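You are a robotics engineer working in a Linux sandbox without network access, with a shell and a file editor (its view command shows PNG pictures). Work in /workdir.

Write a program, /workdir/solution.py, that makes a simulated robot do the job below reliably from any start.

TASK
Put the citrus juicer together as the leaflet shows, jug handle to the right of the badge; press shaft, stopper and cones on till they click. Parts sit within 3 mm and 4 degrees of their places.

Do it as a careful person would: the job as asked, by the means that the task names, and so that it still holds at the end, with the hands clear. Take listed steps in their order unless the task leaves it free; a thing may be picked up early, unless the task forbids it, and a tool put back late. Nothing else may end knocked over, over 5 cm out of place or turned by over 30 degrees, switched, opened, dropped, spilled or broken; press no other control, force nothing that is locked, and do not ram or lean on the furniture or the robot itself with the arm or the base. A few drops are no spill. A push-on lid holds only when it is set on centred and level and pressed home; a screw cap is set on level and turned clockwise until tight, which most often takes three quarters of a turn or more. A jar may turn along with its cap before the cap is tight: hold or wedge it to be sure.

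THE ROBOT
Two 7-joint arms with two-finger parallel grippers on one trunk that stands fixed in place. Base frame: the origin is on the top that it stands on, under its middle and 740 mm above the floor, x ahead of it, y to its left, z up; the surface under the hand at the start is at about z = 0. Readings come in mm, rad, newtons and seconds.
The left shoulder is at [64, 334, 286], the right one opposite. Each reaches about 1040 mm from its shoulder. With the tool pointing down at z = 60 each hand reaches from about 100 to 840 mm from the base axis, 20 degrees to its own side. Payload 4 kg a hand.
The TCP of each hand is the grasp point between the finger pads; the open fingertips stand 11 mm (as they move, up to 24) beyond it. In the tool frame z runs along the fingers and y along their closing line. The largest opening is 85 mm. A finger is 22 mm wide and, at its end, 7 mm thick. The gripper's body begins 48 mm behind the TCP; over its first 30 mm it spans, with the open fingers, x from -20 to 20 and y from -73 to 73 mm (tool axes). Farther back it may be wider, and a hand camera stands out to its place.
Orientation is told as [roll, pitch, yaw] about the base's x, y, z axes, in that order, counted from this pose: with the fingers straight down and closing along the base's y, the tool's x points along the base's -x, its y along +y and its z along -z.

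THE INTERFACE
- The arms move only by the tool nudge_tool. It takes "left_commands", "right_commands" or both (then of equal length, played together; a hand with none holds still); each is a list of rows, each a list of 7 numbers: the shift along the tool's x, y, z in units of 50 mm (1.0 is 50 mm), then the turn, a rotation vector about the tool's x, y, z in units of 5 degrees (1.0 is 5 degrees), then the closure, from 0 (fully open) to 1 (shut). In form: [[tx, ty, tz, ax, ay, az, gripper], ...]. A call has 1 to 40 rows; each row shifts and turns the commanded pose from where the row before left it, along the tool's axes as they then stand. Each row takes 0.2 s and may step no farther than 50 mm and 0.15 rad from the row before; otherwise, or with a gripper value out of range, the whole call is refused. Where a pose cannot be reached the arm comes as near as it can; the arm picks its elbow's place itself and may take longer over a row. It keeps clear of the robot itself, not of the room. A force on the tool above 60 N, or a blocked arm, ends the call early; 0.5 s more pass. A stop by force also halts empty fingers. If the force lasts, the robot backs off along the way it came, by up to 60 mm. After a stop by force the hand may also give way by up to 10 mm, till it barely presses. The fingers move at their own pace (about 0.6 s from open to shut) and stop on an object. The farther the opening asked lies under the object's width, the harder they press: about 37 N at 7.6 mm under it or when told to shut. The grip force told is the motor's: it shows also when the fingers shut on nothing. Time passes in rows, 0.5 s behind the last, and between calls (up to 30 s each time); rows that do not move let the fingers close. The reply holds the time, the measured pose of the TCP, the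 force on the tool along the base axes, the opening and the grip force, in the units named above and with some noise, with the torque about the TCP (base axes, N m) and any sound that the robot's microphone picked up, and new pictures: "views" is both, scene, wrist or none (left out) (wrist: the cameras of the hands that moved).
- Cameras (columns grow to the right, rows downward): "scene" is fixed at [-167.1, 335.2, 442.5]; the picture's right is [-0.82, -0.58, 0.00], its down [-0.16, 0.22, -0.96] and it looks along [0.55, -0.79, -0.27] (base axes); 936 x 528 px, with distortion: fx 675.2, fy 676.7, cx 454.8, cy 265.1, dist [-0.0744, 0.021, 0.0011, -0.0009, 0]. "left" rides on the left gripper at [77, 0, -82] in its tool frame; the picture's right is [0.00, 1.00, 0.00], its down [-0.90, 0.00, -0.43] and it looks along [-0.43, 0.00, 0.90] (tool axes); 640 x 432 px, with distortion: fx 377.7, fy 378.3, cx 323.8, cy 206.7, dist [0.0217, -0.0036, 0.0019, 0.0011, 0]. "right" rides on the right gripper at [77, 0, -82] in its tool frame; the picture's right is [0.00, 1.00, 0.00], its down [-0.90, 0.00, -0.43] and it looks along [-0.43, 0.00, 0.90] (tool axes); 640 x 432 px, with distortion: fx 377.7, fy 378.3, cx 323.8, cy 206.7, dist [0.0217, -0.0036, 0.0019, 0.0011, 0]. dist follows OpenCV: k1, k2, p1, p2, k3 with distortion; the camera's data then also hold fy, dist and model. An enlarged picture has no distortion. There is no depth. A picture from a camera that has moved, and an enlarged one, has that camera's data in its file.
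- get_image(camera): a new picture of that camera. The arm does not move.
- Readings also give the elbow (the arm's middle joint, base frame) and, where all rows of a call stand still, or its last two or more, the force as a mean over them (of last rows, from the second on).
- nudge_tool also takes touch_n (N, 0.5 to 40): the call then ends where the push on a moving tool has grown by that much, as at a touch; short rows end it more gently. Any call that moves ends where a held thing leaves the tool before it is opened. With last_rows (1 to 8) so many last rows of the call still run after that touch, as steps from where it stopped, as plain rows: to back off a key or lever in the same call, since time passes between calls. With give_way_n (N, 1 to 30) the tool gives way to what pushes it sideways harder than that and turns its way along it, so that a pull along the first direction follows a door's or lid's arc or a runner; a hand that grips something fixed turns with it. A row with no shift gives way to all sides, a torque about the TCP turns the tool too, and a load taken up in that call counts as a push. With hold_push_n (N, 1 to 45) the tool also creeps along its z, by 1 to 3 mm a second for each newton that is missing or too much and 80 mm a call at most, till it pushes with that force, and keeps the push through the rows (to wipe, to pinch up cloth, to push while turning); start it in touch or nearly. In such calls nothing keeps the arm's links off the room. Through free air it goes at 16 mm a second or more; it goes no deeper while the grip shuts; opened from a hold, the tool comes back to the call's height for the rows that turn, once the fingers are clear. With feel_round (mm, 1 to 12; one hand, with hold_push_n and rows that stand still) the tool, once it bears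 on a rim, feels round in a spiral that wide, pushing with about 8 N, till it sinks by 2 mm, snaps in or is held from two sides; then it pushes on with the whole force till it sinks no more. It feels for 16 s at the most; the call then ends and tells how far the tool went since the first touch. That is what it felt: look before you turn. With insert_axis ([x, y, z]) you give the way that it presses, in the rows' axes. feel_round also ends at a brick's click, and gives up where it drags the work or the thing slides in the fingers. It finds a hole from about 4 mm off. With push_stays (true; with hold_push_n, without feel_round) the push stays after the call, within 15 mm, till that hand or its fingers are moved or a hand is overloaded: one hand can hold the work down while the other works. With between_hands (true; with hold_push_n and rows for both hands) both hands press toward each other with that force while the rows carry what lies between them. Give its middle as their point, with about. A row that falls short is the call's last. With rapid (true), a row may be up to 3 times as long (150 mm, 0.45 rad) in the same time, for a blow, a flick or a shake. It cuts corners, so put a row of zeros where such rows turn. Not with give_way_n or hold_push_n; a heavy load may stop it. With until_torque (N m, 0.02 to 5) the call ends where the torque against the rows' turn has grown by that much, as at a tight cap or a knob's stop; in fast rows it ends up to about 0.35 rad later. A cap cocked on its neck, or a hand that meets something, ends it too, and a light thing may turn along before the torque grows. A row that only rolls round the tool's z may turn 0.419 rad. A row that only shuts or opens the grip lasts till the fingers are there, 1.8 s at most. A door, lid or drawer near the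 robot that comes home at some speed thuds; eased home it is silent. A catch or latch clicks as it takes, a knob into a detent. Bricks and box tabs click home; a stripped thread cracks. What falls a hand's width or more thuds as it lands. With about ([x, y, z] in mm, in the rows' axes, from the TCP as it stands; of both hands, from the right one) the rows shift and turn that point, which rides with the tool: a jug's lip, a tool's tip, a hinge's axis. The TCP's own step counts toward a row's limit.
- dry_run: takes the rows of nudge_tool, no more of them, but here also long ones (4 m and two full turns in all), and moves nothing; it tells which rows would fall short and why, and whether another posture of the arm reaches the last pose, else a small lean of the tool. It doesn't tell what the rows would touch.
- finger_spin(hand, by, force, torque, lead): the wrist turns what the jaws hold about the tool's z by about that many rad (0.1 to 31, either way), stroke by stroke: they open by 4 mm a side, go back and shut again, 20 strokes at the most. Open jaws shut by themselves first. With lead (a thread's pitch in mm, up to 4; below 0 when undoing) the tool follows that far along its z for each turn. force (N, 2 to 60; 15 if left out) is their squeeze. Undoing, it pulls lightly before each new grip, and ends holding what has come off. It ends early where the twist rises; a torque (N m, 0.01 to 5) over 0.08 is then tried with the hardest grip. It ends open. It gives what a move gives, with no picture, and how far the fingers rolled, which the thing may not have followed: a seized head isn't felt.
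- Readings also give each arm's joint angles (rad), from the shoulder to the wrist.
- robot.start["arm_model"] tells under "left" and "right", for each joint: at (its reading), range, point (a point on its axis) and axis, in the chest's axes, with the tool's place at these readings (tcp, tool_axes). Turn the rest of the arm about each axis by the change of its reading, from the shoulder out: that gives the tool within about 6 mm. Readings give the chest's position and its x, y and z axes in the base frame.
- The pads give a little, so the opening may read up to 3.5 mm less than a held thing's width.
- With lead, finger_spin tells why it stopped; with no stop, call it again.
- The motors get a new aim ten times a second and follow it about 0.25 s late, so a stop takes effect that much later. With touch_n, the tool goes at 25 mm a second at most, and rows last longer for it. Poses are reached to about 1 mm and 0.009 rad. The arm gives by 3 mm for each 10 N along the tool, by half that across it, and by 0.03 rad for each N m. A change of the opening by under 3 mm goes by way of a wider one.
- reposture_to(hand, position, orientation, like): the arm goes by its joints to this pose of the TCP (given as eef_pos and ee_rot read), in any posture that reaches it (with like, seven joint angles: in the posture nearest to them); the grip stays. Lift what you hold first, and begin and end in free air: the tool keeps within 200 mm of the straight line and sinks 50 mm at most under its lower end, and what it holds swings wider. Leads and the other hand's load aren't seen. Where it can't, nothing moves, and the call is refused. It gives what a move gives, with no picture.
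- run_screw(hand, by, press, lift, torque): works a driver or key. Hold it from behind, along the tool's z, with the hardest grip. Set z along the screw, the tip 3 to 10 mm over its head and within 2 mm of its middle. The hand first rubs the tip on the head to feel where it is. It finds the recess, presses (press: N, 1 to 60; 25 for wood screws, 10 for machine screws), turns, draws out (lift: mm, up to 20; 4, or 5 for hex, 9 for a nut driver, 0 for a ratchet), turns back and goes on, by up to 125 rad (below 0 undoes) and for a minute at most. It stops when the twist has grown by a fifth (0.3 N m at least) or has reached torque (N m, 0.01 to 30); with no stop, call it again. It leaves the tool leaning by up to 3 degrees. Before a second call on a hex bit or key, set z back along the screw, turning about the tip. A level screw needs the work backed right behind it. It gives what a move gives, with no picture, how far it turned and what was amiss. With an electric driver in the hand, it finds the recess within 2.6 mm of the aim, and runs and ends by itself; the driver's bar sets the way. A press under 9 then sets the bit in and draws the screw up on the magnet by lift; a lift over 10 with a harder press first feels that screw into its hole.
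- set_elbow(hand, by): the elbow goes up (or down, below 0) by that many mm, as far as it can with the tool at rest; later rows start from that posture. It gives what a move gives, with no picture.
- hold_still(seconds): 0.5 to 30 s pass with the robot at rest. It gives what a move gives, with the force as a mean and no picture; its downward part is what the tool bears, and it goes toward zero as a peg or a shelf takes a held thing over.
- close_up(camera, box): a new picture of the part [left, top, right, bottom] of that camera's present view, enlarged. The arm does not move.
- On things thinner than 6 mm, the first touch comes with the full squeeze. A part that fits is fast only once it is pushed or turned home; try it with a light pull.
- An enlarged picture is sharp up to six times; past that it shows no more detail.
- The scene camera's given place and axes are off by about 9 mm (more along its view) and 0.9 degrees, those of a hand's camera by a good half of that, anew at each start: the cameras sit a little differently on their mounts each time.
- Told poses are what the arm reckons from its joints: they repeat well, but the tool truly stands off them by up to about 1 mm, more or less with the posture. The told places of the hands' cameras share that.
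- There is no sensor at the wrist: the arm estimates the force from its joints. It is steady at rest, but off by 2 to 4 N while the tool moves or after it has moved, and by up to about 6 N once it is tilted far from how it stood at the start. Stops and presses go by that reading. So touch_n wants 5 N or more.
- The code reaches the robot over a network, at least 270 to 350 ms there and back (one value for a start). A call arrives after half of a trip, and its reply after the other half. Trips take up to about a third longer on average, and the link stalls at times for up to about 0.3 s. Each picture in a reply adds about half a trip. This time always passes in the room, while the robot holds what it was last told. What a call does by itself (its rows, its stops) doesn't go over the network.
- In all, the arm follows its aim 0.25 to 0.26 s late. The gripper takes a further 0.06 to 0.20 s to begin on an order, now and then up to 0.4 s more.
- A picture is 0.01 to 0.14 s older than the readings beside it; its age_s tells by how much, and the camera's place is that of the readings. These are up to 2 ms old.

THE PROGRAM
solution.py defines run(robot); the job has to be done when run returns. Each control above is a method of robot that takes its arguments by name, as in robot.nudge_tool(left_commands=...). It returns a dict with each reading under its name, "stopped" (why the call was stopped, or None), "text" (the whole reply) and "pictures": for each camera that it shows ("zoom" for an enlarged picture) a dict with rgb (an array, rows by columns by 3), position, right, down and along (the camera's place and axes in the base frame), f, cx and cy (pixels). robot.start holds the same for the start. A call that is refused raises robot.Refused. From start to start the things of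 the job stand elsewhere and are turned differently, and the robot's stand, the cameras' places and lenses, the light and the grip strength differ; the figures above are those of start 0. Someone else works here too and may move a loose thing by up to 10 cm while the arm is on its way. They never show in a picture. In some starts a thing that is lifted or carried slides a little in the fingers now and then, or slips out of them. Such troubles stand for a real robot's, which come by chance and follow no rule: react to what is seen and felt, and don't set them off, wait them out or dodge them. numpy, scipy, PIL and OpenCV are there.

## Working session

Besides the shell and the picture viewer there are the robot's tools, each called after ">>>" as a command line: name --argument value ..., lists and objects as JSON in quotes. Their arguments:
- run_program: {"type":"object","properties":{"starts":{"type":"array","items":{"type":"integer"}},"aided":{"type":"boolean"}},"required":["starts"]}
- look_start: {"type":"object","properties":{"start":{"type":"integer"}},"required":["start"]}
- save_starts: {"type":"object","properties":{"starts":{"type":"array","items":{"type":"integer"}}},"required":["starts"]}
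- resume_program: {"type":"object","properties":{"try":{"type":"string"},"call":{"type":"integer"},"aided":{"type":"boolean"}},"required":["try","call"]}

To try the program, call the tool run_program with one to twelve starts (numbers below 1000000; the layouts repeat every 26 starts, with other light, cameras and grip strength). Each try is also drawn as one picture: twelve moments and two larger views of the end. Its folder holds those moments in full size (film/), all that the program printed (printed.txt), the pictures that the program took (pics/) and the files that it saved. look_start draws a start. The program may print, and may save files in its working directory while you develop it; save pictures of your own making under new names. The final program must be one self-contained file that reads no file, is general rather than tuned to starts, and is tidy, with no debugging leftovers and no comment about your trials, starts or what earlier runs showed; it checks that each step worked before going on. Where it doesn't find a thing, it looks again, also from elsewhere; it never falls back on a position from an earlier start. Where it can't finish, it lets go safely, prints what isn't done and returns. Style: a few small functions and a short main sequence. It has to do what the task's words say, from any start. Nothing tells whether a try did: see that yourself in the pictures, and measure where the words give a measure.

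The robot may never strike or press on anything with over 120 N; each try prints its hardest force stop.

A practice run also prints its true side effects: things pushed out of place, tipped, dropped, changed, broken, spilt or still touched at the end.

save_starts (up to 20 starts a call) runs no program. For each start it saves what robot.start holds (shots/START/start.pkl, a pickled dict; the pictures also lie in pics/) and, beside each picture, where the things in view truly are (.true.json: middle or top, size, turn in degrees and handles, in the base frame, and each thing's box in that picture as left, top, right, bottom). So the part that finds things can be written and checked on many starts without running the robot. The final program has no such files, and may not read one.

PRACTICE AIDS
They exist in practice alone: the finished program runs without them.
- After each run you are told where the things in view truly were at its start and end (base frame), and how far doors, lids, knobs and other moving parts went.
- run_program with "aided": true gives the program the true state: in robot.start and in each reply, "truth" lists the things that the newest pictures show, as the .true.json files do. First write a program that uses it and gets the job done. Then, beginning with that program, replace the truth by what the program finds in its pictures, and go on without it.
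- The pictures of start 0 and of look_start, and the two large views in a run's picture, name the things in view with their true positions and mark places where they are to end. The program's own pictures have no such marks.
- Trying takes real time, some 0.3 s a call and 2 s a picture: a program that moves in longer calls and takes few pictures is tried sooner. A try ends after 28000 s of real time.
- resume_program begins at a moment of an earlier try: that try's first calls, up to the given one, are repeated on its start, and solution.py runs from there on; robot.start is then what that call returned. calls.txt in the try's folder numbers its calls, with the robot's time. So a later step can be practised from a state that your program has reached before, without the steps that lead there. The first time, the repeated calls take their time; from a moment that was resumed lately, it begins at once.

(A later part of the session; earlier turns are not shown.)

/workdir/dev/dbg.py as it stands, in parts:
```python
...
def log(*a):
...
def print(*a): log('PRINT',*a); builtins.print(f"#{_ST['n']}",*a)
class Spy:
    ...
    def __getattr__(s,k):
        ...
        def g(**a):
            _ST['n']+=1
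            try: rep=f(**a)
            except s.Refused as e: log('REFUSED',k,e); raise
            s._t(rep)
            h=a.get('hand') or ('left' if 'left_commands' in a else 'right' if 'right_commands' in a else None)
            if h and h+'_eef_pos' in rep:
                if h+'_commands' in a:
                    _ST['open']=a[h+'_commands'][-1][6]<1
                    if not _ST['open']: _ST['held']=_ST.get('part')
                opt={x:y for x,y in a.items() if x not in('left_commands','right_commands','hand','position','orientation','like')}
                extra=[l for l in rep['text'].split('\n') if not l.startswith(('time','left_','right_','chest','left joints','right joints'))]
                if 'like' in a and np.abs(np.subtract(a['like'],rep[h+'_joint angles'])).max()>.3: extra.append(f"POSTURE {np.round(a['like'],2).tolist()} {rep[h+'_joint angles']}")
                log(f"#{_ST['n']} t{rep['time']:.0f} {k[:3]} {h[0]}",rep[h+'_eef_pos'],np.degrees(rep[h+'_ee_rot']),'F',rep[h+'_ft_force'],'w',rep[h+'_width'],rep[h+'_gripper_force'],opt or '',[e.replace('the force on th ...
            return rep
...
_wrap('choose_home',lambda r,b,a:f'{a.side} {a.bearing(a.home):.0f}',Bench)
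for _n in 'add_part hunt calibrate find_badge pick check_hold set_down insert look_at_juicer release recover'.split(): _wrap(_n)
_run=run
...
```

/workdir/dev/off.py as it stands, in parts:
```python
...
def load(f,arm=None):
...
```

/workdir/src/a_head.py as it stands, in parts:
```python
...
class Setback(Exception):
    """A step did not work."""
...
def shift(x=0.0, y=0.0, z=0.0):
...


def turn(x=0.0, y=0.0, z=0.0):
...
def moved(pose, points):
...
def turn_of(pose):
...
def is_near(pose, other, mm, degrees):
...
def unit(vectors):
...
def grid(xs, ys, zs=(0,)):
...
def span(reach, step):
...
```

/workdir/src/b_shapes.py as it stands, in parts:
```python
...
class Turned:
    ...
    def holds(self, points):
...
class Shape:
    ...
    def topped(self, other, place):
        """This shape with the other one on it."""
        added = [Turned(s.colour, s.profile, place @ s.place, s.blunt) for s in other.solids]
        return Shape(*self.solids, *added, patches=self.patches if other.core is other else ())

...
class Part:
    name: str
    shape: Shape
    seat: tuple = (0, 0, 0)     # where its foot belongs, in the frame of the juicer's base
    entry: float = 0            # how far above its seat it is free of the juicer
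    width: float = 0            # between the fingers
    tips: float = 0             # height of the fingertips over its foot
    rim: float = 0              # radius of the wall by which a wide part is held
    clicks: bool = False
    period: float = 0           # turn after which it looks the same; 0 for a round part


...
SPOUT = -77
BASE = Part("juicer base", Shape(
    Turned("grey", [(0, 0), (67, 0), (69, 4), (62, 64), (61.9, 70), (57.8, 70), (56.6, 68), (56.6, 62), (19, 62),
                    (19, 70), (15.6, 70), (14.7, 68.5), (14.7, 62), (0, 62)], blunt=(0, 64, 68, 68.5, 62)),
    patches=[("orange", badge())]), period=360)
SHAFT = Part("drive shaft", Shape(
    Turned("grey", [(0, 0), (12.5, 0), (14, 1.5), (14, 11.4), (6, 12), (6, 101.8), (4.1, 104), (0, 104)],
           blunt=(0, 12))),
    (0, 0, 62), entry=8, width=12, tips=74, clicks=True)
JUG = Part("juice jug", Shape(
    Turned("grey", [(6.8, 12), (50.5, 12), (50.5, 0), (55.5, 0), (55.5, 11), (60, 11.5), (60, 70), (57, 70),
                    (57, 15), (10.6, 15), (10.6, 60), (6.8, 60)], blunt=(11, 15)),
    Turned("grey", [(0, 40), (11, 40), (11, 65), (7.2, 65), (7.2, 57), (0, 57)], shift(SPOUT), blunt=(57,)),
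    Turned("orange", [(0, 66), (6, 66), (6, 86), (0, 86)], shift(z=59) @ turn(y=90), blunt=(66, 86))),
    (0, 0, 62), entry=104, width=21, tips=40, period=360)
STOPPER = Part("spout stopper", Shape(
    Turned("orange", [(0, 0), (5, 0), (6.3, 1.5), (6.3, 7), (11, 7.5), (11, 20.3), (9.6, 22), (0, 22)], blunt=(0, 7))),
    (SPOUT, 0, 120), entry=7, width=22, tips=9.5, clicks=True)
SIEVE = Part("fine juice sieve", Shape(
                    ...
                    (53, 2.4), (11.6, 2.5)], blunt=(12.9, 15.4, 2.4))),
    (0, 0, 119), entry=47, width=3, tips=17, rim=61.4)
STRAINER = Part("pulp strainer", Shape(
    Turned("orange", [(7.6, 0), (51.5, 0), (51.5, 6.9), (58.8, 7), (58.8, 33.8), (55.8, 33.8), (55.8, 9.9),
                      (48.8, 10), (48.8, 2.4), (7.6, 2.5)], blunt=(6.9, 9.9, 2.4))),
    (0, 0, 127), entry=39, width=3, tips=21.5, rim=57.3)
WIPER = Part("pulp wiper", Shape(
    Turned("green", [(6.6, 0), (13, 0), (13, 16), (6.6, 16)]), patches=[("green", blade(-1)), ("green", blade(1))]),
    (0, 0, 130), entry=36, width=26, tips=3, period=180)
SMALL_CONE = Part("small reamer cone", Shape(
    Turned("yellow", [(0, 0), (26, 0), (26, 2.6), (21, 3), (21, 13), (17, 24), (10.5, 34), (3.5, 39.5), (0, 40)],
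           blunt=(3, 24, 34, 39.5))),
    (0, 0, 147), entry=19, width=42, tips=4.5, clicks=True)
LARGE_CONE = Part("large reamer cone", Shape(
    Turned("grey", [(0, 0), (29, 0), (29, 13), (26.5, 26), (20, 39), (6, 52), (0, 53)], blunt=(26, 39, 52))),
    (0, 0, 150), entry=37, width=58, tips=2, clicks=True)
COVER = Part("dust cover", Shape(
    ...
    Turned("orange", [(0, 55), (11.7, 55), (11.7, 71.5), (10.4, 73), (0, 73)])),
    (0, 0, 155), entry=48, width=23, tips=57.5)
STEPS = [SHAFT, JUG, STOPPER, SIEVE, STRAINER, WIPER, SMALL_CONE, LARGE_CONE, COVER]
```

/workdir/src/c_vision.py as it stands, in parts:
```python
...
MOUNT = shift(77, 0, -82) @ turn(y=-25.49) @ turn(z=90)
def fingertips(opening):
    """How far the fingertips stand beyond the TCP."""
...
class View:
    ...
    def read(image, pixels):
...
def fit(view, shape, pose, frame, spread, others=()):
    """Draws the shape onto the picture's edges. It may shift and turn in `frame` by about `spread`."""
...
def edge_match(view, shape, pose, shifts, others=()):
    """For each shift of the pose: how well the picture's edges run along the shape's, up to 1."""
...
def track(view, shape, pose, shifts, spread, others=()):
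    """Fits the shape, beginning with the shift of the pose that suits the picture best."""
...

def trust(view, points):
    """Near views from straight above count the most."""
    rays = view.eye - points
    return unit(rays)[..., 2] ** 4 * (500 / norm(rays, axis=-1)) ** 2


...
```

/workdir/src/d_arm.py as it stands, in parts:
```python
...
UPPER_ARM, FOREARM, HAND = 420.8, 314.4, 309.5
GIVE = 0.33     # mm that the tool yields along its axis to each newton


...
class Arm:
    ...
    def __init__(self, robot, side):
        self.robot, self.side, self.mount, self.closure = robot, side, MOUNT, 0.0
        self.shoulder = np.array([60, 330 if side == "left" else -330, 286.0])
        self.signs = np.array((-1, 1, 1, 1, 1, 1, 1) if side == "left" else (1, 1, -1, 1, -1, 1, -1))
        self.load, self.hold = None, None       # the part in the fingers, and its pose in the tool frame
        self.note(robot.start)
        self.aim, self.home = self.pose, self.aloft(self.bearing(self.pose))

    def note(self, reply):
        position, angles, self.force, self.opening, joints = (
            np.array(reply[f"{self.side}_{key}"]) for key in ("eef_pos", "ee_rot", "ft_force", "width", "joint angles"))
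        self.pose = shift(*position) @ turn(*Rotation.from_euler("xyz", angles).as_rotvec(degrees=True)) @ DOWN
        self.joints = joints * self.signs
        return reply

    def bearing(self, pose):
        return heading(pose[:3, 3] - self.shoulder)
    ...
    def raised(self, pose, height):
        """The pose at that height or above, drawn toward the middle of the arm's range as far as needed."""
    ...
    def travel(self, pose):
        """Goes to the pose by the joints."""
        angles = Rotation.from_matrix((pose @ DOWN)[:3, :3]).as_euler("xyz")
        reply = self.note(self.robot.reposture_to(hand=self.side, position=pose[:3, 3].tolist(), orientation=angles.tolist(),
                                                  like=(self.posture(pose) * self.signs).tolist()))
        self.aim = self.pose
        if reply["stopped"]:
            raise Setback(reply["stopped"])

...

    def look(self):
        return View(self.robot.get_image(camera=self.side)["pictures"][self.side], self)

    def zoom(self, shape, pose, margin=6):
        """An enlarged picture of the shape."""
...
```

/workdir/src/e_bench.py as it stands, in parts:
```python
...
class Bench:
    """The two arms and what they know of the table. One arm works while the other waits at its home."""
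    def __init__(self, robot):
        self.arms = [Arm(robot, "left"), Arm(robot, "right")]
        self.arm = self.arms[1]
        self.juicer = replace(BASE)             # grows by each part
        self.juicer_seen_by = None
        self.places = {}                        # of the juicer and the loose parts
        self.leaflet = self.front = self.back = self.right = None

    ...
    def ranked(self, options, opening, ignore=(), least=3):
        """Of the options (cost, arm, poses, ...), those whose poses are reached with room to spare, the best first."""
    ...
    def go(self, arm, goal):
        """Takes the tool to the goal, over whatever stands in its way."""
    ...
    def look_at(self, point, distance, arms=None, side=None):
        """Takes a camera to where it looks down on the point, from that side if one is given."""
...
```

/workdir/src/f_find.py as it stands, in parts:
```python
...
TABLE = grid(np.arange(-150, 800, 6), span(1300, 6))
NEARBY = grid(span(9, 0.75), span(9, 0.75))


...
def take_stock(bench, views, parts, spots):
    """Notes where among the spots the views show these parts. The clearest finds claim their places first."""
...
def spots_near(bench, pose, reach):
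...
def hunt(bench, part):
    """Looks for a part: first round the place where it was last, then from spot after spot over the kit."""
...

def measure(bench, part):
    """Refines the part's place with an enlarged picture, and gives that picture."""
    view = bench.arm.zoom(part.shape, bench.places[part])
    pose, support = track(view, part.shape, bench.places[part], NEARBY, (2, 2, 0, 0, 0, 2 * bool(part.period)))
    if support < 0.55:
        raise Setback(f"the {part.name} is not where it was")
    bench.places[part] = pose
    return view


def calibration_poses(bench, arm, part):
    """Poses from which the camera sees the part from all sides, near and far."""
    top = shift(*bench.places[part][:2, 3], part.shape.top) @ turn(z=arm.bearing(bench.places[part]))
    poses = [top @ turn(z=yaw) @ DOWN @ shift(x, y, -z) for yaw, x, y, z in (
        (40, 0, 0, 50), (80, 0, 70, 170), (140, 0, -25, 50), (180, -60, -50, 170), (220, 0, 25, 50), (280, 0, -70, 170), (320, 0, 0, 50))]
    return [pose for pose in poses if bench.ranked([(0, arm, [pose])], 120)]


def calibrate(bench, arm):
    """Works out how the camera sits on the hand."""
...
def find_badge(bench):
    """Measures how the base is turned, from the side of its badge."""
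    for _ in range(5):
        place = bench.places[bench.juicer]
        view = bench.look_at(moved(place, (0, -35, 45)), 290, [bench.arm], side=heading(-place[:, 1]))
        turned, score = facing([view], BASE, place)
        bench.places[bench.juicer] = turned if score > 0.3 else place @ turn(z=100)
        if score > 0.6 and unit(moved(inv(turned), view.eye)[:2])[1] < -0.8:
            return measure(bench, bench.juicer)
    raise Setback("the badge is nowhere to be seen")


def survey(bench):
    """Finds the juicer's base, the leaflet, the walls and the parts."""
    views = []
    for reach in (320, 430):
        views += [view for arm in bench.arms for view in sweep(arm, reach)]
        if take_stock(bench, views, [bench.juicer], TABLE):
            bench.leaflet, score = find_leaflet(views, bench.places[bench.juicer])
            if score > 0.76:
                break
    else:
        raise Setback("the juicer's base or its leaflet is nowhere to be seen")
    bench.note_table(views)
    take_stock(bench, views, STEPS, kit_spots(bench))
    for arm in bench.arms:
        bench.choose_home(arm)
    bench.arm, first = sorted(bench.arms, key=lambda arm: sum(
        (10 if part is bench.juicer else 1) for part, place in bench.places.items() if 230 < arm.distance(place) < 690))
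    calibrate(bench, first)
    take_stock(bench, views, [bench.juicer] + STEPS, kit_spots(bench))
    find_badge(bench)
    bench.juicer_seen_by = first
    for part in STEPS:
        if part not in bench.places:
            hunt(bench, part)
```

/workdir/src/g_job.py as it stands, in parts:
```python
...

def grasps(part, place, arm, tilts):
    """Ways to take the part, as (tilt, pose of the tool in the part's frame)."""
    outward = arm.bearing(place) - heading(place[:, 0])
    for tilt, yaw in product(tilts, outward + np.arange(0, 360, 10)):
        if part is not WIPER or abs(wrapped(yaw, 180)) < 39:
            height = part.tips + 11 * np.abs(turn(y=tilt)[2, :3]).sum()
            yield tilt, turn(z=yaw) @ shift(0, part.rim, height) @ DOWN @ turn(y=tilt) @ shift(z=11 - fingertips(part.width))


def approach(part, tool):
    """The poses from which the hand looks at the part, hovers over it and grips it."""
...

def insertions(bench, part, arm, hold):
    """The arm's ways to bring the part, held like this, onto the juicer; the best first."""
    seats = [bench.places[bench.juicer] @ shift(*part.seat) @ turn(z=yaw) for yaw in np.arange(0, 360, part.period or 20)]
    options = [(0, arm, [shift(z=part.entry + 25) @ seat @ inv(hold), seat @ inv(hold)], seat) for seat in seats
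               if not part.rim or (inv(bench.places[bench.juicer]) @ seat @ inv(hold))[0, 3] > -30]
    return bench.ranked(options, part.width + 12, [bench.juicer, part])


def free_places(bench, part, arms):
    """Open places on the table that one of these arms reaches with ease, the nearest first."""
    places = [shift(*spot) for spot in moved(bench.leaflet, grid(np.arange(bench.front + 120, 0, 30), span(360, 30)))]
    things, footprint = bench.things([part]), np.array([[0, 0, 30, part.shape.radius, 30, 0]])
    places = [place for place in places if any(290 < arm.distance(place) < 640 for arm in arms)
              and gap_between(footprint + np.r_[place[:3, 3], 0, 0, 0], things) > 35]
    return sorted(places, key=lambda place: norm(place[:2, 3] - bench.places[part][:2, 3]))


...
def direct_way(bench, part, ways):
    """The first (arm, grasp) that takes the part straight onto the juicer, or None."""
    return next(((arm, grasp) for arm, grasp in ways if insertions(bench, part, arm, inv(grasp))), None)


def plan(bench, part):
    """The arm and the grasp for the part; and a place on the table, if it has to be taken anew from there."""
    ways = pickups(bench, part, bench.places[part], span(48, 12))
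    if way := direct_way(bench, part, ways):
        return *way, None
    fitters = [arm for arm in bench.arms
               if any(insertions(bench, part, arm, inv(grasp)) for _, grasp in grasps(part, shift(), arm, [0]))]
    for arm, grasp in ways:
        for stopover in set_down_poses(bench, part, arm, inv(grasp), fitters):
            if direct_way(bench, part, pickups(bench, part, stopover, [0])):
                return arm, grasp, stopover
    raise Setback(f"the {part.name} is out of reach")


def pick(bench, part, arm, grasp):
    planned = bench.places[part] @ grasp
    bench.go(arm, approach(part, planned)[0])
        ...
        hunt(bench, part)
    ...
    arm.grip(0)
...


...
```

```bash
cd /workdir && python - <<'E'
def sub(f,*pairs):
    s=open(f).read()
    for a,b in pairs:
        assert a in s,(f,a)
        s=s.replace(a,b)
    open(f,'w').write(s)
def cut(f,a,b,new):
    s=open(f).read(); i=s.index(a); j=s.index(b,i) if b else len(s); open(f,'w').write(s[:i]+new+s[j:])
open('dev/ed.py','w').write('''def sub(f,*pairs):
    s=open(f).read()
    for a,b in pairs:
        assert a in s,(f,a)
        s=s.replace(a,b)
    open(f,'w').write(s)
def cut(f,a,b,new):
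    s=open(f).read(); i=s.index(a); j=s.index(b,i) if b else len(s); open(f,'w').write(s[:i]+new+s[j:])
''')
sub('src/b_shapes.py',
 ("patches=self.patches if other.core is other else ())","patches=self.patches)"),
 ("[(0, 40), (11, 40), (11, 65), (7.2, 65), (7.2, 57), (0, 57)], shift(SPOUT), blunt=(57,))","[(0, 36), (11, 36), (11, 61), (7.8, 61), (7, 43), (0, 43)], shift(SPOUT), blunt=(43,))"),
 ("(SPOUT, 0, 120), entry","(SPOUT, 0, 116), JUG, entry"),
 ("    entry: float = 0 ","    onto: \"Part\" = None         # the part that it has to be lined up with\n    entry: float = 0 "),
 ("    clicks: bool = False\n","    lean: float = 48            # how far the hand may lean to take it\n    clicks: bool = False\n"),
 ("(0, 0, 62), entry=8,","(0, 0, 62), BASE, entry=8,"),("(0, 0, 62), entry=104, width=21, tips=40,","(0, 0, 62), SHAFT, entry=104, width=21, tips=40, lean=24,"),
 ("(0, 0, 119), entry=47, width=3, tips=17, rim=61.4","(0, 0, 119), JUG, entry=47, width=3, tips=17, rim=61.4, lean=24"),
 ("(0, 0, 127), entry=39, width=3, tips=21.5, rim=57.3","(0, 0, 127), SHAFT, entry=39, width=3, tips=21.5, rim=57.3, lean=24"),
 ("(0, 0, 130), entry","(0, 0, 130), SHAFT, entry"),("(0, 0, 147), entry","(0, 0, 147), SHAFT, entry"),
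 ("(0, 0, 150), entry","(0, 0, 150), SMALL_CONE, entry"),("(0, 0, 155), entry","(0, 0, 155), STRAINER, entry"))
cut('src/d_arm.py',"        self.aim = self.pose\n        if reply","    def look(self)",'''        self.aim = pose if is_near(self.pose, pose, 3, 2) else self.pose
        if reply["stopped"]:
            raise Setback(reply["stopped"])

    def play(self, rows, **options):
        commands = [[*map(float, row / np.repeat((50, 5), 3)), self.closure] for row in rows]
        return self.note(self.robot.nudge_tool(**{f"{self.side}_commands": commands}, **options))

    def slide(self, pose, step=20, **options):
        """Goes to the pose in a straight line, `step` mm a row. Tells whether it got there."""
        start, change = self.aim, inv(self.aim) @ pose
        count = int(min(max(norm(change[:3, 3]) / step, norm(turn_of(change)) / 5), 39)) + 1
        way, spin = change[:3, 3] / count, turn_of(change) / count
        reply = self.play([np.r_[moved(turn(*-i * spin), way), spin] for i in range(count)], **options)
        arrived = not reply["stopped"] and is_near(self.pose, pose, 3, 2)
        if not arrived:
            line = unit((pose - start)[:3, 3])
            pose = shift(*line * (line @ (self.pose - pose)[:3, 3])) @ pose
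        self.aim = pose if arrived or is_near(self.pose, pose, 1.5, 1) else self.pose
        return arrived

    def lower(self, pose, force=7):
        """Goes straight down to the pose, slowly enough to stop at a light touch. Tells whether it touched."""
        stages = np.arange(0, max(self.aim[2, 3] - pose[2, 3] - 4, 1), 32)[::-1]
        return not all(self.slide(shift(z=height) @ pose, step=0.9, touch_n=force) for height in stages)

    def grip(self, opening):
        self.closure = float(np.clip(1 - opening / 85, 0, 1))
        self.play(np.zeros((3, 6)))

''')
sub('src/d_arm.py',("GIVE = 0.33     # mm that the tool yields along its axis to each newton\n",""),
 ("        self.note(robot.start)\n","        self.snaps = self.pops = 0              # catches heard closing, and springing open\n        self.note(robot.start)\n"),
 ("        self.joints = joints * self.signs\n","""        self.joints = joints * self.signs
        heard = " ".join(line for line in reply["text"].splitlines() if line.startswith("heard"))
        self.snaps, self.pops = self.snaps + heard.count("snap"), self.pops + heard.count("pop")
"""))
cut('src/f_find.py',"def measure","def calibration_poses",'''def measure(bench, part, play=9):
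    """Refines the part's place with an enlarged picture, and gives that picture."""
    place = bench.places[part]
    view = bench.arm.zoom(part.shape, place, 10)
    pose, support = track(view, part.shape, place, NEARBY, SIDEWAYS)
    if support < 0.55 or not is_near(place, pose, play, 1):
        raise Setback(f"the {part.name} is not where it was")
    bench.places[part] = swivel(view, part.shape, pose) if part in (JUG, WIPER) else pose
    return view


''')
sub('src/f_find.py',("NEARBY = grid(span(9, 0.75), span(9, 0.75))\n","NEARBY = grid(span(12, 0.75), span(12, 0.75))\nSIDEWAYS = (2, 2, 0, 0, 0, 0)\n"),
 ("(0, -35, 45)), 290","(0, -75, 35)), 270"),
 ("            return measure(bench, bench.juicer)\n","""            view = measure(bench, bench.juicer)
            bench.places[bench.juicer] = swivel(view, BASE.shape, bench.places[bench.juicer])
            return
"""),("    bench.juicer_seen_by = first\n",""))
sub('src/e_bench.py',("        self.juicer_seen_by = None\n",""))
sub('src/c_vision.py',("def trust(",'''def swivel(view, shape, pose, others=()):
    """Fits the shape, beginning with the small turn about its axis that suits the picture best."""
    pose = max((pose @ turn(z=angle) for angle in span(12, 0.75)),
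               key=lambda pose: edge_match(view, shape, pose, np.zeros((1, 3)), others)[0])
    return fit(view, shape, pose, pose, (1, 1, 0, 0, 0, 2), others)[0]


def trust('''))
cut('src/g_job.py',"def insertions","def free_places",'''def fingers_clear(shape, tool, width):
    """Whether the fingers keep off the shape while they hold something this wide and let it go."""
    across = width / 2 + np.arange(0, 15, 1.5)
    points = grid(span(13, 2), np.r_[-across, across], np.arange(1.5, -50, -3))
    points[points[:, 2] < -33, 0] *= 1.6
    return not any(solid.holds(moved(tool @ shift(z=fingertips(width)), points)).any() for solid in shape.solids)


def seat_for(bench, part, arm, hold):
    """The pose on the juicer, in its frame, to which the arm best brings the part when it holds it like this; or None."""
    juicer = bench.places[bench.juicer]
    seats = [shift(*part.seat) @ turn(z=yaw) for yaw in np.arange(0, 360, part.period or 15)]
    options = [(0, arm, [shift(z=rise) @ juicer @ seat @ inv(hold) for rise in (part.entry + HOVER, 0)], seat) for seat in seats]
    return next((seat for *_, seat in bench.ranked(options, 85, [bench.juicer, part])
                 if fingers_clear(bench.juicer.shape, seat @ inv(hold), part.width)), None)


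''')
sub('src/g_job.py',("if insertions(bench, part, arm, inv(grasp)))","if seat_for(bench, part, arm, inv(grasp)) is not None)"),
 ("any(insertions(bench, part, arm, inv(grasp)) for","any(seat_for(bench, part, arm, inv(grasp)) is not None for"),("span(48, 12)","span(part.lean, 12)"),
 ("def grasps(","HOVER = 18      # how far over the juicer a part is lined up\n\n\ndef grasps("))
cut('src/g_job.py',"def pick(",None,'''def is_held(arm, part):
    return arm.closure == 1 and max(part.width - 5, 1) < arm.opening < part.width + 3


def pick(bench, part, arm, grasp):
    planned = bench.places[part] @ grasp
    bench.go(arm, approach(part, planned)[0])
    if not take_stock(bench, [arm.look()], [part], spots_near(bench, bench.places[part], 130)):
        hunt(bench, part)
    if not is_near(planned, bench.places[part] @ grasp, 8, 10):
        raise Setback(f"the {part.name} is not where it was")
    measure(bench, part)
    arm.grip(part.width + 12)
    arm.slide(approach(part, bench.places[part] @ grasp)[1], step=5, touch_n=10)
    measure(bench, part, play=3.5)
    if not arm.slide(bench.places[part] @ grasp, step=3, touch_n=8):
        raise Setback(f"the fingers do not get round the {part.name}")
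    arm.grip(0)
    if not is_held(arm, part):
        raise Setback(f"the fingers missed the {part.name}")
    view = measure(bench, part)
    arm.load, arm.hold = part, inv(view.tool) @ bench.places[part]
    arm.sighted = sight_load(arm, view)
    arm.slide(arm.raised(arm.aim, arm.aim[2, 3] + 40), step=10)


def sight_load(arm, view):
    """The pose of the held part in the tool frame, as far as one picture tells it."""
    pose, support = fit(view, arm.load.shape, view.tool @ arm.hold, view.tool @ shift(z=15), (2, 1, 2, 3, 3, 3))
    return inv(view.tool) @ pose


def check_hold(arm):
    part = arm.load
    if not is_held(arm, part):
        raise Setback(f"the {part.name} has slipped out")
    sight_load(arm, arm.zoom(part.shape, arm.pose @ arm.hold, 10))


def release(arm):
    part = arm.load
    arm.grip(part.width + 12)
    arm.load = None
    arm.slide(approach(part, arm.aim)[1], step=10)
    arm.grip(85)


def set_down(bench, arm, place):
    tool = place @ inv(arm.hold)
    bench.go(arm, shift(z=25) @ tool)
    check_hold(arm)
    arm.lower(shift(z=-8) @ tool)
    bench.places[arm.load] = place
    release(arm)


def sight_seat(bench, part, arm, grasp):
    """Measures the part's seat with the empty hand, from the very pose in which the hand will bring the part."""
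    seat = seat_for(bench, part, arm, inv(grasp))
    bench.go(arm, shift(z=part.entry + HOVER) @ bench.places[bench.juicer] @ seat @ grasp)
    measure(bench, bench.juicer, play=4)
    juicer = bench.places[bench.juicer]
    view, below = arm.zoom(part.shape.core, juicer @ seat, 20), juicer @ shift(*part.onto.seat)
    found, support = fit(view, part.onto.shape, below, below, SIDEWAYS, [(bench.juicer.shape, juicer)])
    return found @ inv(below) @ juicer @ seat


def insert(bench, arm, seat):
    part = arm.load
    bench.go(arm, shift(z=part.entry + HOVER) @ seat @ inv(arm.hold))
    check_hold(arm)
    target, snaps = seat @ inv(arm.hold), arm.snaps
    for force in (7, 12, 18):
        touched = arm.lower(shift(z=-3 - force / 2) @ target, force)
        if not touched or not is_held(arm, part) or abs(arm.pose[2, 3] - target[2, 3]) > 3:
            break
        if not part.clicks or arm.snaps > snaps:
            return release(arm)
    raise Setback(f"the {part.name} does not go home")


def look_at_juicer(bench, arm):
    bench.look_at(moved(bench.places[bench.juicer], (0, 0, bench.juicer.shape.top)), 200, [arm])
    return measure(bench, bench.juicer)


def add_part(bench, part):
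    for _ in range(8):
        try:
            arm, grasp, stopover = plan(bench, part)
            if arm.mount is MOUNT:
                calibrate(bench, arm)
            if stopover is not None:
                pick(bench, part, arm, grasp)
                set_down(bench, arm, stopover)
                continue
            seat = sight_seat(bench, part, arm, grasp)
            pick(bench, part, arm, grasp)
            insert(bench, arm, seat)
            del bench.places[part]
            before, bench.juicer.shape = bench.juicer.shape, bench.juicer.shape.topped(part.shape, shift(*part.seat))
            view = look_at_juicer(bench, arm)
            fit(view, part.shape, seat, seat, (2, 2, 3, 2, 2, 3 * bool(part.period)), [(before, bench.places[bench.juicer])])
            return
        except Setback as why:
            print(why)
            if bench.arm.load:
                bench.arm.robot.hold_still(seconds=5); bench.arm.look(); bench.arm.robot.get_image(camera="scene")
                raise
            bench.arm.slide(bench.arm.aim @ shift(z=-40))
            bench.arm.grip(85)


def run(robot):
    bench = Bench(robot)
    survey(bench)
    for part in STEPS:
        add_part(bench, part)
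    bench.go(bench.arm, bench.arm.home)
''')
sub('dev/dbg.py',("look_at_juicer release","look_at_juicer sight_seat press_home release"),("                log(f\"#{_ST['n']} t{","                if 'pop' in rep['text'] or 'thud' in rep['text']: print([e for e in extra if 'heard' in e],_ST.get('part'))\n                log(f\"#{_ST['n']} t{"))
E
dev/mk.sh dev/dbg.py
```

```text
(no output)
```

>>> run_program --starts '[1,11,6]' --aided true

```text
start 1: the program ran to its end; ended at 264 s after 85 calls; force stops 0; side effects: cj jug is still touched; picture: runs/020_start1/film.png
truly, at the start (base frame, mm): juicer base middle [273.0, -177.0, 35.0], turned -115.0 degrees; juice jug middle [217.0, -454.0, 35.0], turned 96.0 degrees; fine juice sieve middle [250.0, 20.0, 14.0], turned 144.0 degrees; pulp strainer middle [457.0, 195.0, 17.0], turned -139.0 degrees; pulp wiper middle [434.0, -170.0, 8.0], turned -83.0 degrees; dust cover middle [438.0, -377.0, 37.0], turned -106.0 degrees; drive shaft middle [305.0, 211.0, 52.0], turned 130.0 degrees; spout stopper middle [461.0, 79.0, 11.0], turned 13.0 degrees; small reamer cone middle [423.0, -30.0, 20.0], turned -81.0 degrees; large reamer cone middle [479.0, -534.0, 27.0], turned -24.0 degrees; juicer leaflet middle [629.0, -160.0, 133.0], turned -90.0 degrees; press spindle middle [325.0, 335.0, 31.0], turned -90.0 degrees; spindle holder middle [325.0, 335.0, 15.0], turned -90.0 degrees
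truly, at the end (base frame, mm): juicer base middle [273.0, -177.0, 35.0], turned -115.0 degrees; juice jug middle [270.0, -181.0, 119.0], turned -115.0 degrees; fine juice sieve middle [250.0, 20.0, 14.0], turned 144.0 degrees; pulp strainer middle [457.0, 195.0, 17.0], turned -139.0 degrees; pulp wiper middle [434.0, -170.0, 8.0], turned -83.0 degrees; dust cover middle [438.0, -377.0, 37.0], turned -106.0 degrees; drive shaft middle [273.0, -177.0, 114.0], turned 165.0 degrees; spout stopper middle [461.0, 79.0, 11.0], turned 13.0 degrees; small reamer cone middle [423.0, -30.0, 20.0], turned -81.0 degrees; large reamer cone middle [479.0, -534.0, 27.0], turned -24.0 degrees; juicer leaflet middle [629.0, -160.0, 133.0], turned -90.0 degrees
#82 ['heard: pop'] juice jug
#82 the juice jug does not go home
#85 CRASH Setback('the juice jug does not go home')
#85 BAD ['jug 22.0 0 0', 'stopper 268.9 0 0']

start 11: the program ran to its end; ended at 671 s after 289 calls; force stops 0; side effects: none; picture: runs/020_start11/film.png
truly, at the start (base frame, mm): juicer base middle [309.0, -164.0, 35.0], turned -89.0 degrees; juice jug middle [322.0, -566.0, 35.0], turned -7.0 degrees; fine juice sieve middle [181.0, 12.0, 14.0], turned 52.0 degrees; pulp strainer middle [442.0, 56.0, 17.0], turned -108.0 degrees; pulp wiper middle [488.0, -214.0, 8.0], turned 107.0 degrees; dust cover middle [305.0, -391.0, 37.0], turned 151.0 degrees; drive shaft middle [330.0, 115.0, 52.0], turned 8.0 degrees; spout stopper middle [463.0, -385.0, 11.0], turned 68.0 degrees; small reamer cone middle [406.0, 195.0, 20.0], turned 41.0 degrees; large reamer cone middle [560.0, -489.0, 27.0], turned 9.0 degrees; juicer leaflet middle [630.0, -175.0, 133.0], turned -90.0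 degrees; press spindle middle [325.0, 335.0, 31.0], turned -90.0 degrees; spindle holder middle [325.0, 335.0, 15.0], turned -90.0 degrees; wooden leg middle [300.0, 420.0, 30.0], turned -90.0 degrees
truly, at the end (base frame, mm): juicer base middle [309.0, -164.0, 35.0], turned -89.0 degrees; juice jug middle [309.0, -170.0, 97.0], turned -88.0 degrees; fine juice sieve middle [309.0, -164.0, 133.0], turned 38.0 degrees; pulp strainer middle [309.0, -164.0, 144.0], turned -90.0 degrees; pulp wiper middle [309.0, -164.0, 138.0], turned 92.0 degrees; dust cover middle [309.0, -164.0, 191.0], turned -117.0 degrees; drive shaft middle [309.0, -164.0, 114.0], turned -64.0 degrees; spout stopper middle [307.0, -87.0, 127.0], turned 69.0 degrees; small reamer cone middle [309.0, -164.0, 167.0], turned -47.0 degrees; large reamer cone middle [309.0, -164.0, 177.0], turned 101.0 degrees; wooden leg middle [300.0, 540.0, 30.0], turned -90.0 degrees; wooden leg middle [300.0, 480.0, 30.0], turned -90.0 degrees; pasta press base middle [320.0, 670.0, 48.0], turned -90.0 degrees; thumb nut middle [235.0, 480.0, 7.0], turned -90.0 degrees
#43 the drive shaft is not where it was
#125 the fine juice sieve is not where it was
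#158 the pulp strainer is not where it was
#214 the small reamer cone is not where it was
#233 ['heard: snap, pop'] small reamer cone
#289 ALL GOOD []

start 6: the program ran to its end; ended at 659 s after 260 calls; force stops 0; side effects: none; picture: runs/020_start6/film.png
truly, at the start (base frame, mm): juicer base middle [316.0, -367.0, 35.0], turned -87.0 degrees; juice jug middle [262.0, -554.0, 35.0], turned 12.0 degrees; fine juice sieve middle [181.0, -137.0, 14.0], turned 94.0 degrees; pulp strainer middle [397.0, -146.0, 17.0], turned -53.0 degrees; pulp wiper middle [448.0, -371.0, 8.0], turned -103.0 degrees; dust cover middle [452.0, -570.0, 37.0], turned -83.0 degrees; drive shaft middle [436.0, -456.0, 52.0], turned -78.0 degrees; spout stopper middle [525.0, -740.0, 11.0], turned 143.0 degrees; small reamer cone middle [313.0, 6.0, 20.0], turned 170.0 degrees; juicer leaflet middle [634.0, -356.0, 133.0], turned -89.0 degrees; spindle holder middle [325.0, 135.0, 15.0], turned -90.0 degrees
truly, at the end (base frame, mm): juicer base middle [316.0, -367.0, 35.0], turned -87.0 degrees; juice jug middle [317.0, -373.0, 97.0], turned -89.0 degrees; fine juice sieve middle [317.0, -367.0, 133.0], turned 80.0 degrees; pulp strainer middle [316.0, -367.0, 144.0], turned -63.0 degrees; pulp wiper middle [316.0, -366.0, 138.0], turned -89.0 degrees; dust cover middle [317.0, -367.0, 191.0], turned -36.0 degrees; drive shaft middle [316.0, -366.0, 114.0], turned -62.0 degrees; spout stopper middle [315.0, -290.0, 127.0], turned -120.0 degrees; small reamer cone middle [316.0, -366.0, 167.0], turned 173.0 degrees; large reamer cone middle [316.0, -366.0, 177.0], turned 52.0 degrees
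#228 ['heard: snap, pop'] large reamer cone
#260 BAD ['stopper 3.0 0 0']
```

```bash
cd /workdir && wc -l src/* && cat src/a_head.py src/b_shapes.py
```

```text
   74 src/a_head.py
  150 src/b_shapes.py
  284 src/c_vision.py
  128 src/d_arm.py
  114 src/e_bench.py
  124 src/f_find.py
  200 src/g_job.py
 1074 total
"""Puts the citrus juicer together, part by part, with the two hand cameras.

Lengths are in mm and turns in degrees, joint angles in rad; a pose is a 4 x 4 matrix in the base frame.
"""
from dataclasses import dataclass, replace
from functools import cached_property
from itertools import product

import cv2
import numpy as np
from numpy.linalg import inv, norm
from scipy.optimize import least_squares
from scipy.spatial.distance import cdist
from scipy.spatial.transform import Rotation


class Setback(Exception):
    """A step did not work."""


# ---------------------------------------------------------------- poses

def shift(x=0.0, y=0.0, z=0.0):
    pose = np.eye(4)
    pose[:3, 3] = x, y, z
    return pose


def turn(x=0.0, y=0.0, z=0.0):
    pose = np.eye(4)
    pose[:3, :3] = cv2.Rodrigues(np.radians([x, y, z], dtype=float))[0]
    return pose


def moved(pose, points):
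    return np.asarray(points) @ pose[:3, :3].T + pose[:3, 3]


def turn_of(pose):
    return Rotation.from_matrix(pose[:3, :3]).as_rotvec(degrees=True)


def is_near(pose, other, mm, degrees):
    change = inv(pose) @ other
    return norm(change[:3, 3]) < mm and norm(turn_of(change)) < degrees


def heading(vector):
    return np.degrees(np.arctan2(vector[1], vector[0]))


def lean_of(pose):
    return np.degrees(np.arccos(np.clip(pose[2, 2], -1, 1)))


def wrapped(angle, period=360):
    return (angle + period / 2) % period - period / 2


def unit(vectors):
    return vectors / np.maximum(norm(vectors, axis=-1, keepdims=True), 1e-9)


def grid(xs, ys, zs=(0,)):
    return np.stack(np.meshgrid(xs, ys, zs, indexing="ij"), -1).reshape(-1, 3).astype(float)


def span(reach, step):
    return np.arange(-reach, reach + step / 2, step)


DOWN = turn(y=180)


# ---------------------------------------------------------------- the parts

class Turned:
    """A solid of revolution of one colour. Its (radius, height) profile runs anticlockwise;
    at the `blunt` heights its corners show no edge."""
    CELL = 0.25

    def __init__(self, colour, profile, place=shift(), blunt=()):
        self.colour, self.profile, self.place, self.blunt = colour, np.array(profile, float), place, blunt
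        self.section = np.zeros((self.profile.max(0)[::-1] / self.CELL + 3).astype(int), np.uint8)
        cv2.fillPoly(self.section, [np.int32(np.round(self.profile / self.CELL + (0, 1)))], 1)
        self.section = cv2.erode(self.section, np.ones((3, 3)))
        self.hull = np.vstack([self.ring(r, z, 13) for r, z in cv2.convexHull(np.float32(profile))[:, 0] if r])

    def holds(self, points):
        x, y, z = np.moveaxis(moved(inv(self.place), points) / self.CELL, -1, 0)
        rows, columns = self.section.shape
        return self.section[np.clip(z + 1.5, 0, rows - 1).astype(int),
                            np.clip(np.hypot(x, y) + 0.5, 0, columns - 1).astype(int)] > 0

    def filling(self, count):
        """Points spread through the solid."""
        cells = np.argwhere(self.section)
        z, r = cells[np.linspace(0, len(cells) - 1, count).astype(int)].T * self.CELL
        angle = 2.4 * np.arange(count)
        return moved(self.place, np.c_[r * np.cos(angle), r * np.sin(angle), z])

    def ring(self, r, z, count):
        angle = np.linspace(0, 2 * np.pi, count)
        return moved(self.place, np.c_[r * np.cos(angle), r * np.sin(angle), np.full(count, z)])

    def lines(self, eye):
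        """Its sharp rings, and its outline as seen from the eye."""
        eye = moved(inv(self.place), eye)
        for (r, z), (r2, z2) in zip(self.profile, np.roll(self.profile, -1, 0)):
            if r and z not in self.blunt:
                yield self.ring(r, z, int(np.clip(3 * r, 24, 80)))
            facing = (r + (r2 - r) / (z2 - z) * (eye[2] - z)) / (norm(eye[:2]) + 1e-9) if z2 > z else 1
            for side in (-1, 1) if abs(facing) < 0.9 else ():
                angle = np.arctan2(eye[1], eye[0]) + side * np.arccos(facing)
                ends = np.outer([r, r2], [np.cos(angle), np.sin(angle), 0]) + np.outer([z, z2], [0, 0, 1])
                yield moved(self.place, np.linspace(*ends, 2 + int((z2 - z) / 2)))


class Shape:
    """Turned solids, and coloured patches (grids of points) that show how the part is turned."""

    def __init__(self, *solids, patches=()):
        self.solids, self.patches = solids, patches
        centred = tuple(s for s in solids if norm(s.place[:2, 2:]) < 1e-6)
        self.core = self if centred == solids and not patches else Shape(*centred)
        self.pieces = [s.hull for s in solids] + [p.reshape(-1, 3) for _, p in patches]
        self.hull = np.vstack(self.pieces)
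        self.radius, self.top = norm(self.hull[:, :2], axis=1).max(), self.hull[:, 2].max()
        self.colours = [(s.colour, s.filling(40)) for s in solids] + [(c, p.reshape(-1, 3)) for c, p in patches]

    def topped(self, other, place):
        """This shape with the other one on it."""
        added = [Turned(s.colour, s.profile, place @ s.place, s.blunt) for s in other.solids]
        return Shape(*self.solids, *added, patches=self.patches)

    def drums(self, pose):
        """Drums that cover the shape. A drum is an upright cylinder (x, y, z, radius, half height, padding)."""
        outer = [p for p in self.pieces if norm(p[:, :2], axis=1).max() > self.core.radius + 1]
        pieces = [moved(pose, p) for p in [s.hull for s in self.core.solids] + outer]
        middles = [(p.min(0) + p.max(0)) / 2 for p in pieces]
        return np.array([[*m, norm((p - m)[:, :2], axis=1).max(), np.ptp(p[:, 2]) / 2, 0] for p, m in zip(pieces, middles)])

    def hides(self, points, eye):
        rays = points[:, None] + unit(eye - points)[:, None] * np.arange(1, 140, 1.5)[:, None]
        return np.any([solid.holds(rays).any(1) for solid in self.solids], 0)

    def edges(self, eye):
        """Points on the edges that the eye sees, and the edges' directions."""
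        lines = [line for solid in self.solids for line in solid.lines(eye)]
        lines += [line for _, p in self.patches for line in (p[0], p[-1], p[:, 0], p[:, -1])]
        points = np.vstack([(line[1:] + line[:-1]) / 2 for line in lines])
        ways = unit(np.vstack([np.diff(line, axis=0) for line in lines]))
        seen = ~self.hides(points, eye)
        return points[seen], ways[seen]


@dataclass(eq=False)
class Part:
    name: str
    shape: Shape
    seat: tuple = (0, 0, 0)     # where its foot belongs, in the frame of the juicer's base
    onto: "Part" = None         # the part that it has to be lined up with
    entry: float = 0            # how far above its seat it is free of the juicer
    width: float = 0            # between the fingers
    tips: float = 0             # height of the fingertips over its foot
    rim: float = 0              # radius of the wall by which a wide part is held
    lean: float = 48            # how far the hand may lean to take it
    clicks: bool = False
    period: float = 0           # turn after which it looks the same; 0 for a round part


def badge():
    angle, z = np.meshgrid(np.radians(span(31, 3.1)), np.linspace(17, 47, 15))
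    r = 69.9 - 0.115 * z
    return np.dstack([r * np.sin(angle), -r * np.cos(angle), z])


def blade(side):
    return grid(side * np.linspace(14, 45, 16), span(1.9, 1.9), [9]).reshape(16, 3, 3)


SPOUT = -77
BASE = Part("juicer base", Shape(
    Turned("grey", [(0, 0), (67, 0), (69, 4), (62, 64), (61.9, 70), (57.8, 70), (56.6, 68), (56.6, 62), (19, 62),
                    (19, 70), (15.6, 70), (14.7, 68.5), (14.7, 62), (0, 62)], blunt=(0, 64, 68, 68.5, 62)),
    patches=[("orange", badge())]), period=360)
SHAFT = Part("drive shaft", Shape(
    Turned("grey", [(0, 0), (12.5, 0), (14, 1.5), (14, 11.4), (6, 12), (6, 101.8), (4.1, 104), (0, 104)],
           blunt=(0, 12))),
    (0, 0, 62), BASE, entry=8, width=12, tips=74, clicks=True)
JUG = Part("juice jug", Shape(
    Turned("grey", [(6.8, 12), (50.5, 12), (50.5, 0), (55.5, 0), (55.5, 11), (60, 11.5), (60, 70), (57, 70),
                    (57, 15), (10.6, 15), (10.6, 60), (6.8, 60)], blunt=(11, 15)),
    Turned("grey", [(0, 36), (11, 36), (11, 61), (7.8, 61), (7, 43), (0, 43)], shift(SPOUT), blunt=(43,)),
    Turned("orange", [(0, 66), (6, 66), (6, 86), (0, 86)], shift(z=59) @ turn(y=90), blunt=(66, 86))),
    (0, 0, 62), SHAFT, entry=104, width=21, tips=40, lean=24, period=360)
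STOPPER = Part("spout stopper", Shape(
    Turned("orange", [(0, 0), (5, 0), (6.3, 1.5), (6.3, 7), (11, 7.5), (11, 20.3), (9.6, 22), (0, 22)], blunt=(0, 7))),
    (SPOUT, 0, 116), JUG, entry=7, width=22, tips=9.5, clicks=True)
SIEVE = Part("fine juice sieve", Shape(
    Turned("grey", [(11.6, 0), (55.5, 0), (55.5, 12.9), (62.8, 13), (62.8, 26.7), (60, 27), (60, 15.4), (53, 15.5),
                    (53, 2.4), (11.6, 2.5)], blunt=(12.9, 15.4, 2.4))),
    (0, 0, 119), JUG, entry=47, width=3, tips=17, rim=61.4, lean=24)
STRAINER = Part("pulp strainer", Shape(
    Turned("orange", [(7.6, 0), (51.5, 0), (51.5, 6.9), (58.8, 7), (58.8, 33.8), (55.8, 33.8), (55.8, 9.9),
                      (48.8, 10), (48.8, 2.4), (7.6, 2.5)], blunt=(6.9, 9.9, 2.4))),
    (0, 0, 127), SHAFT, entry=39, width=3, tips=21.5, rim=57.3, lean=24)
WIPER = Part("pulp wiper", Shape(
    Turned("green", [(6.6, 0), (13, 0), (13, 16), (6.6, 16)]), patches=[("green", blade(-1)), ("green", blade(1))]),
    (0, 0, 130), SHAFT, entry=36, width=26, tips=3, period=180)
SMALL_CONE = Part("small reamer cone", Shape(
    Turned("yellow", [(0, 0), (26, 0), (26, 2.6), (21, 3), (21, 13), (17, 24), (10.5, 34), (3.5, 39.5), (0, 40)],
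           blunt=(3, 24, 34, 39.5))),
    (0, 0, 147), SHAFT, entry=19, width=42, tips=4.5, clicks=True)
LARGE_CONE = Part("large reamer cone", Shape(
    Turned("grey", [(0, 0), (29, 0), (29, 13), (26.5, 26), (20, 39), (6, 52), (0, 53)], blunt=(26, 39, 52))),
    (0, 0, 150), SMALL_CONE, entry=37, width=58, tips=2, clicks=True)
COVER = Part("dust cover", Shape(
    Turned("grey", [(0, 0), (62.8, 0), (62.8, 8), (59.5, 9), (55, 35), (49, 44), (36, 55), (0, 55)], blunt=(9, 35, 44)),
    Turned("orange", [(0, 55), (11.7, 55), (11.7, 71.5), (10.4, 73), (0, 73)])),
    (0, 0, 155), STRAINER, entry=48, width=23, tips=57.5)
STEPS = [SHAFT, JUG, STOPPER, SIEVE, STRAINER, WIPER, SMALL_CONE, LARGE_CONE, COVER]
```

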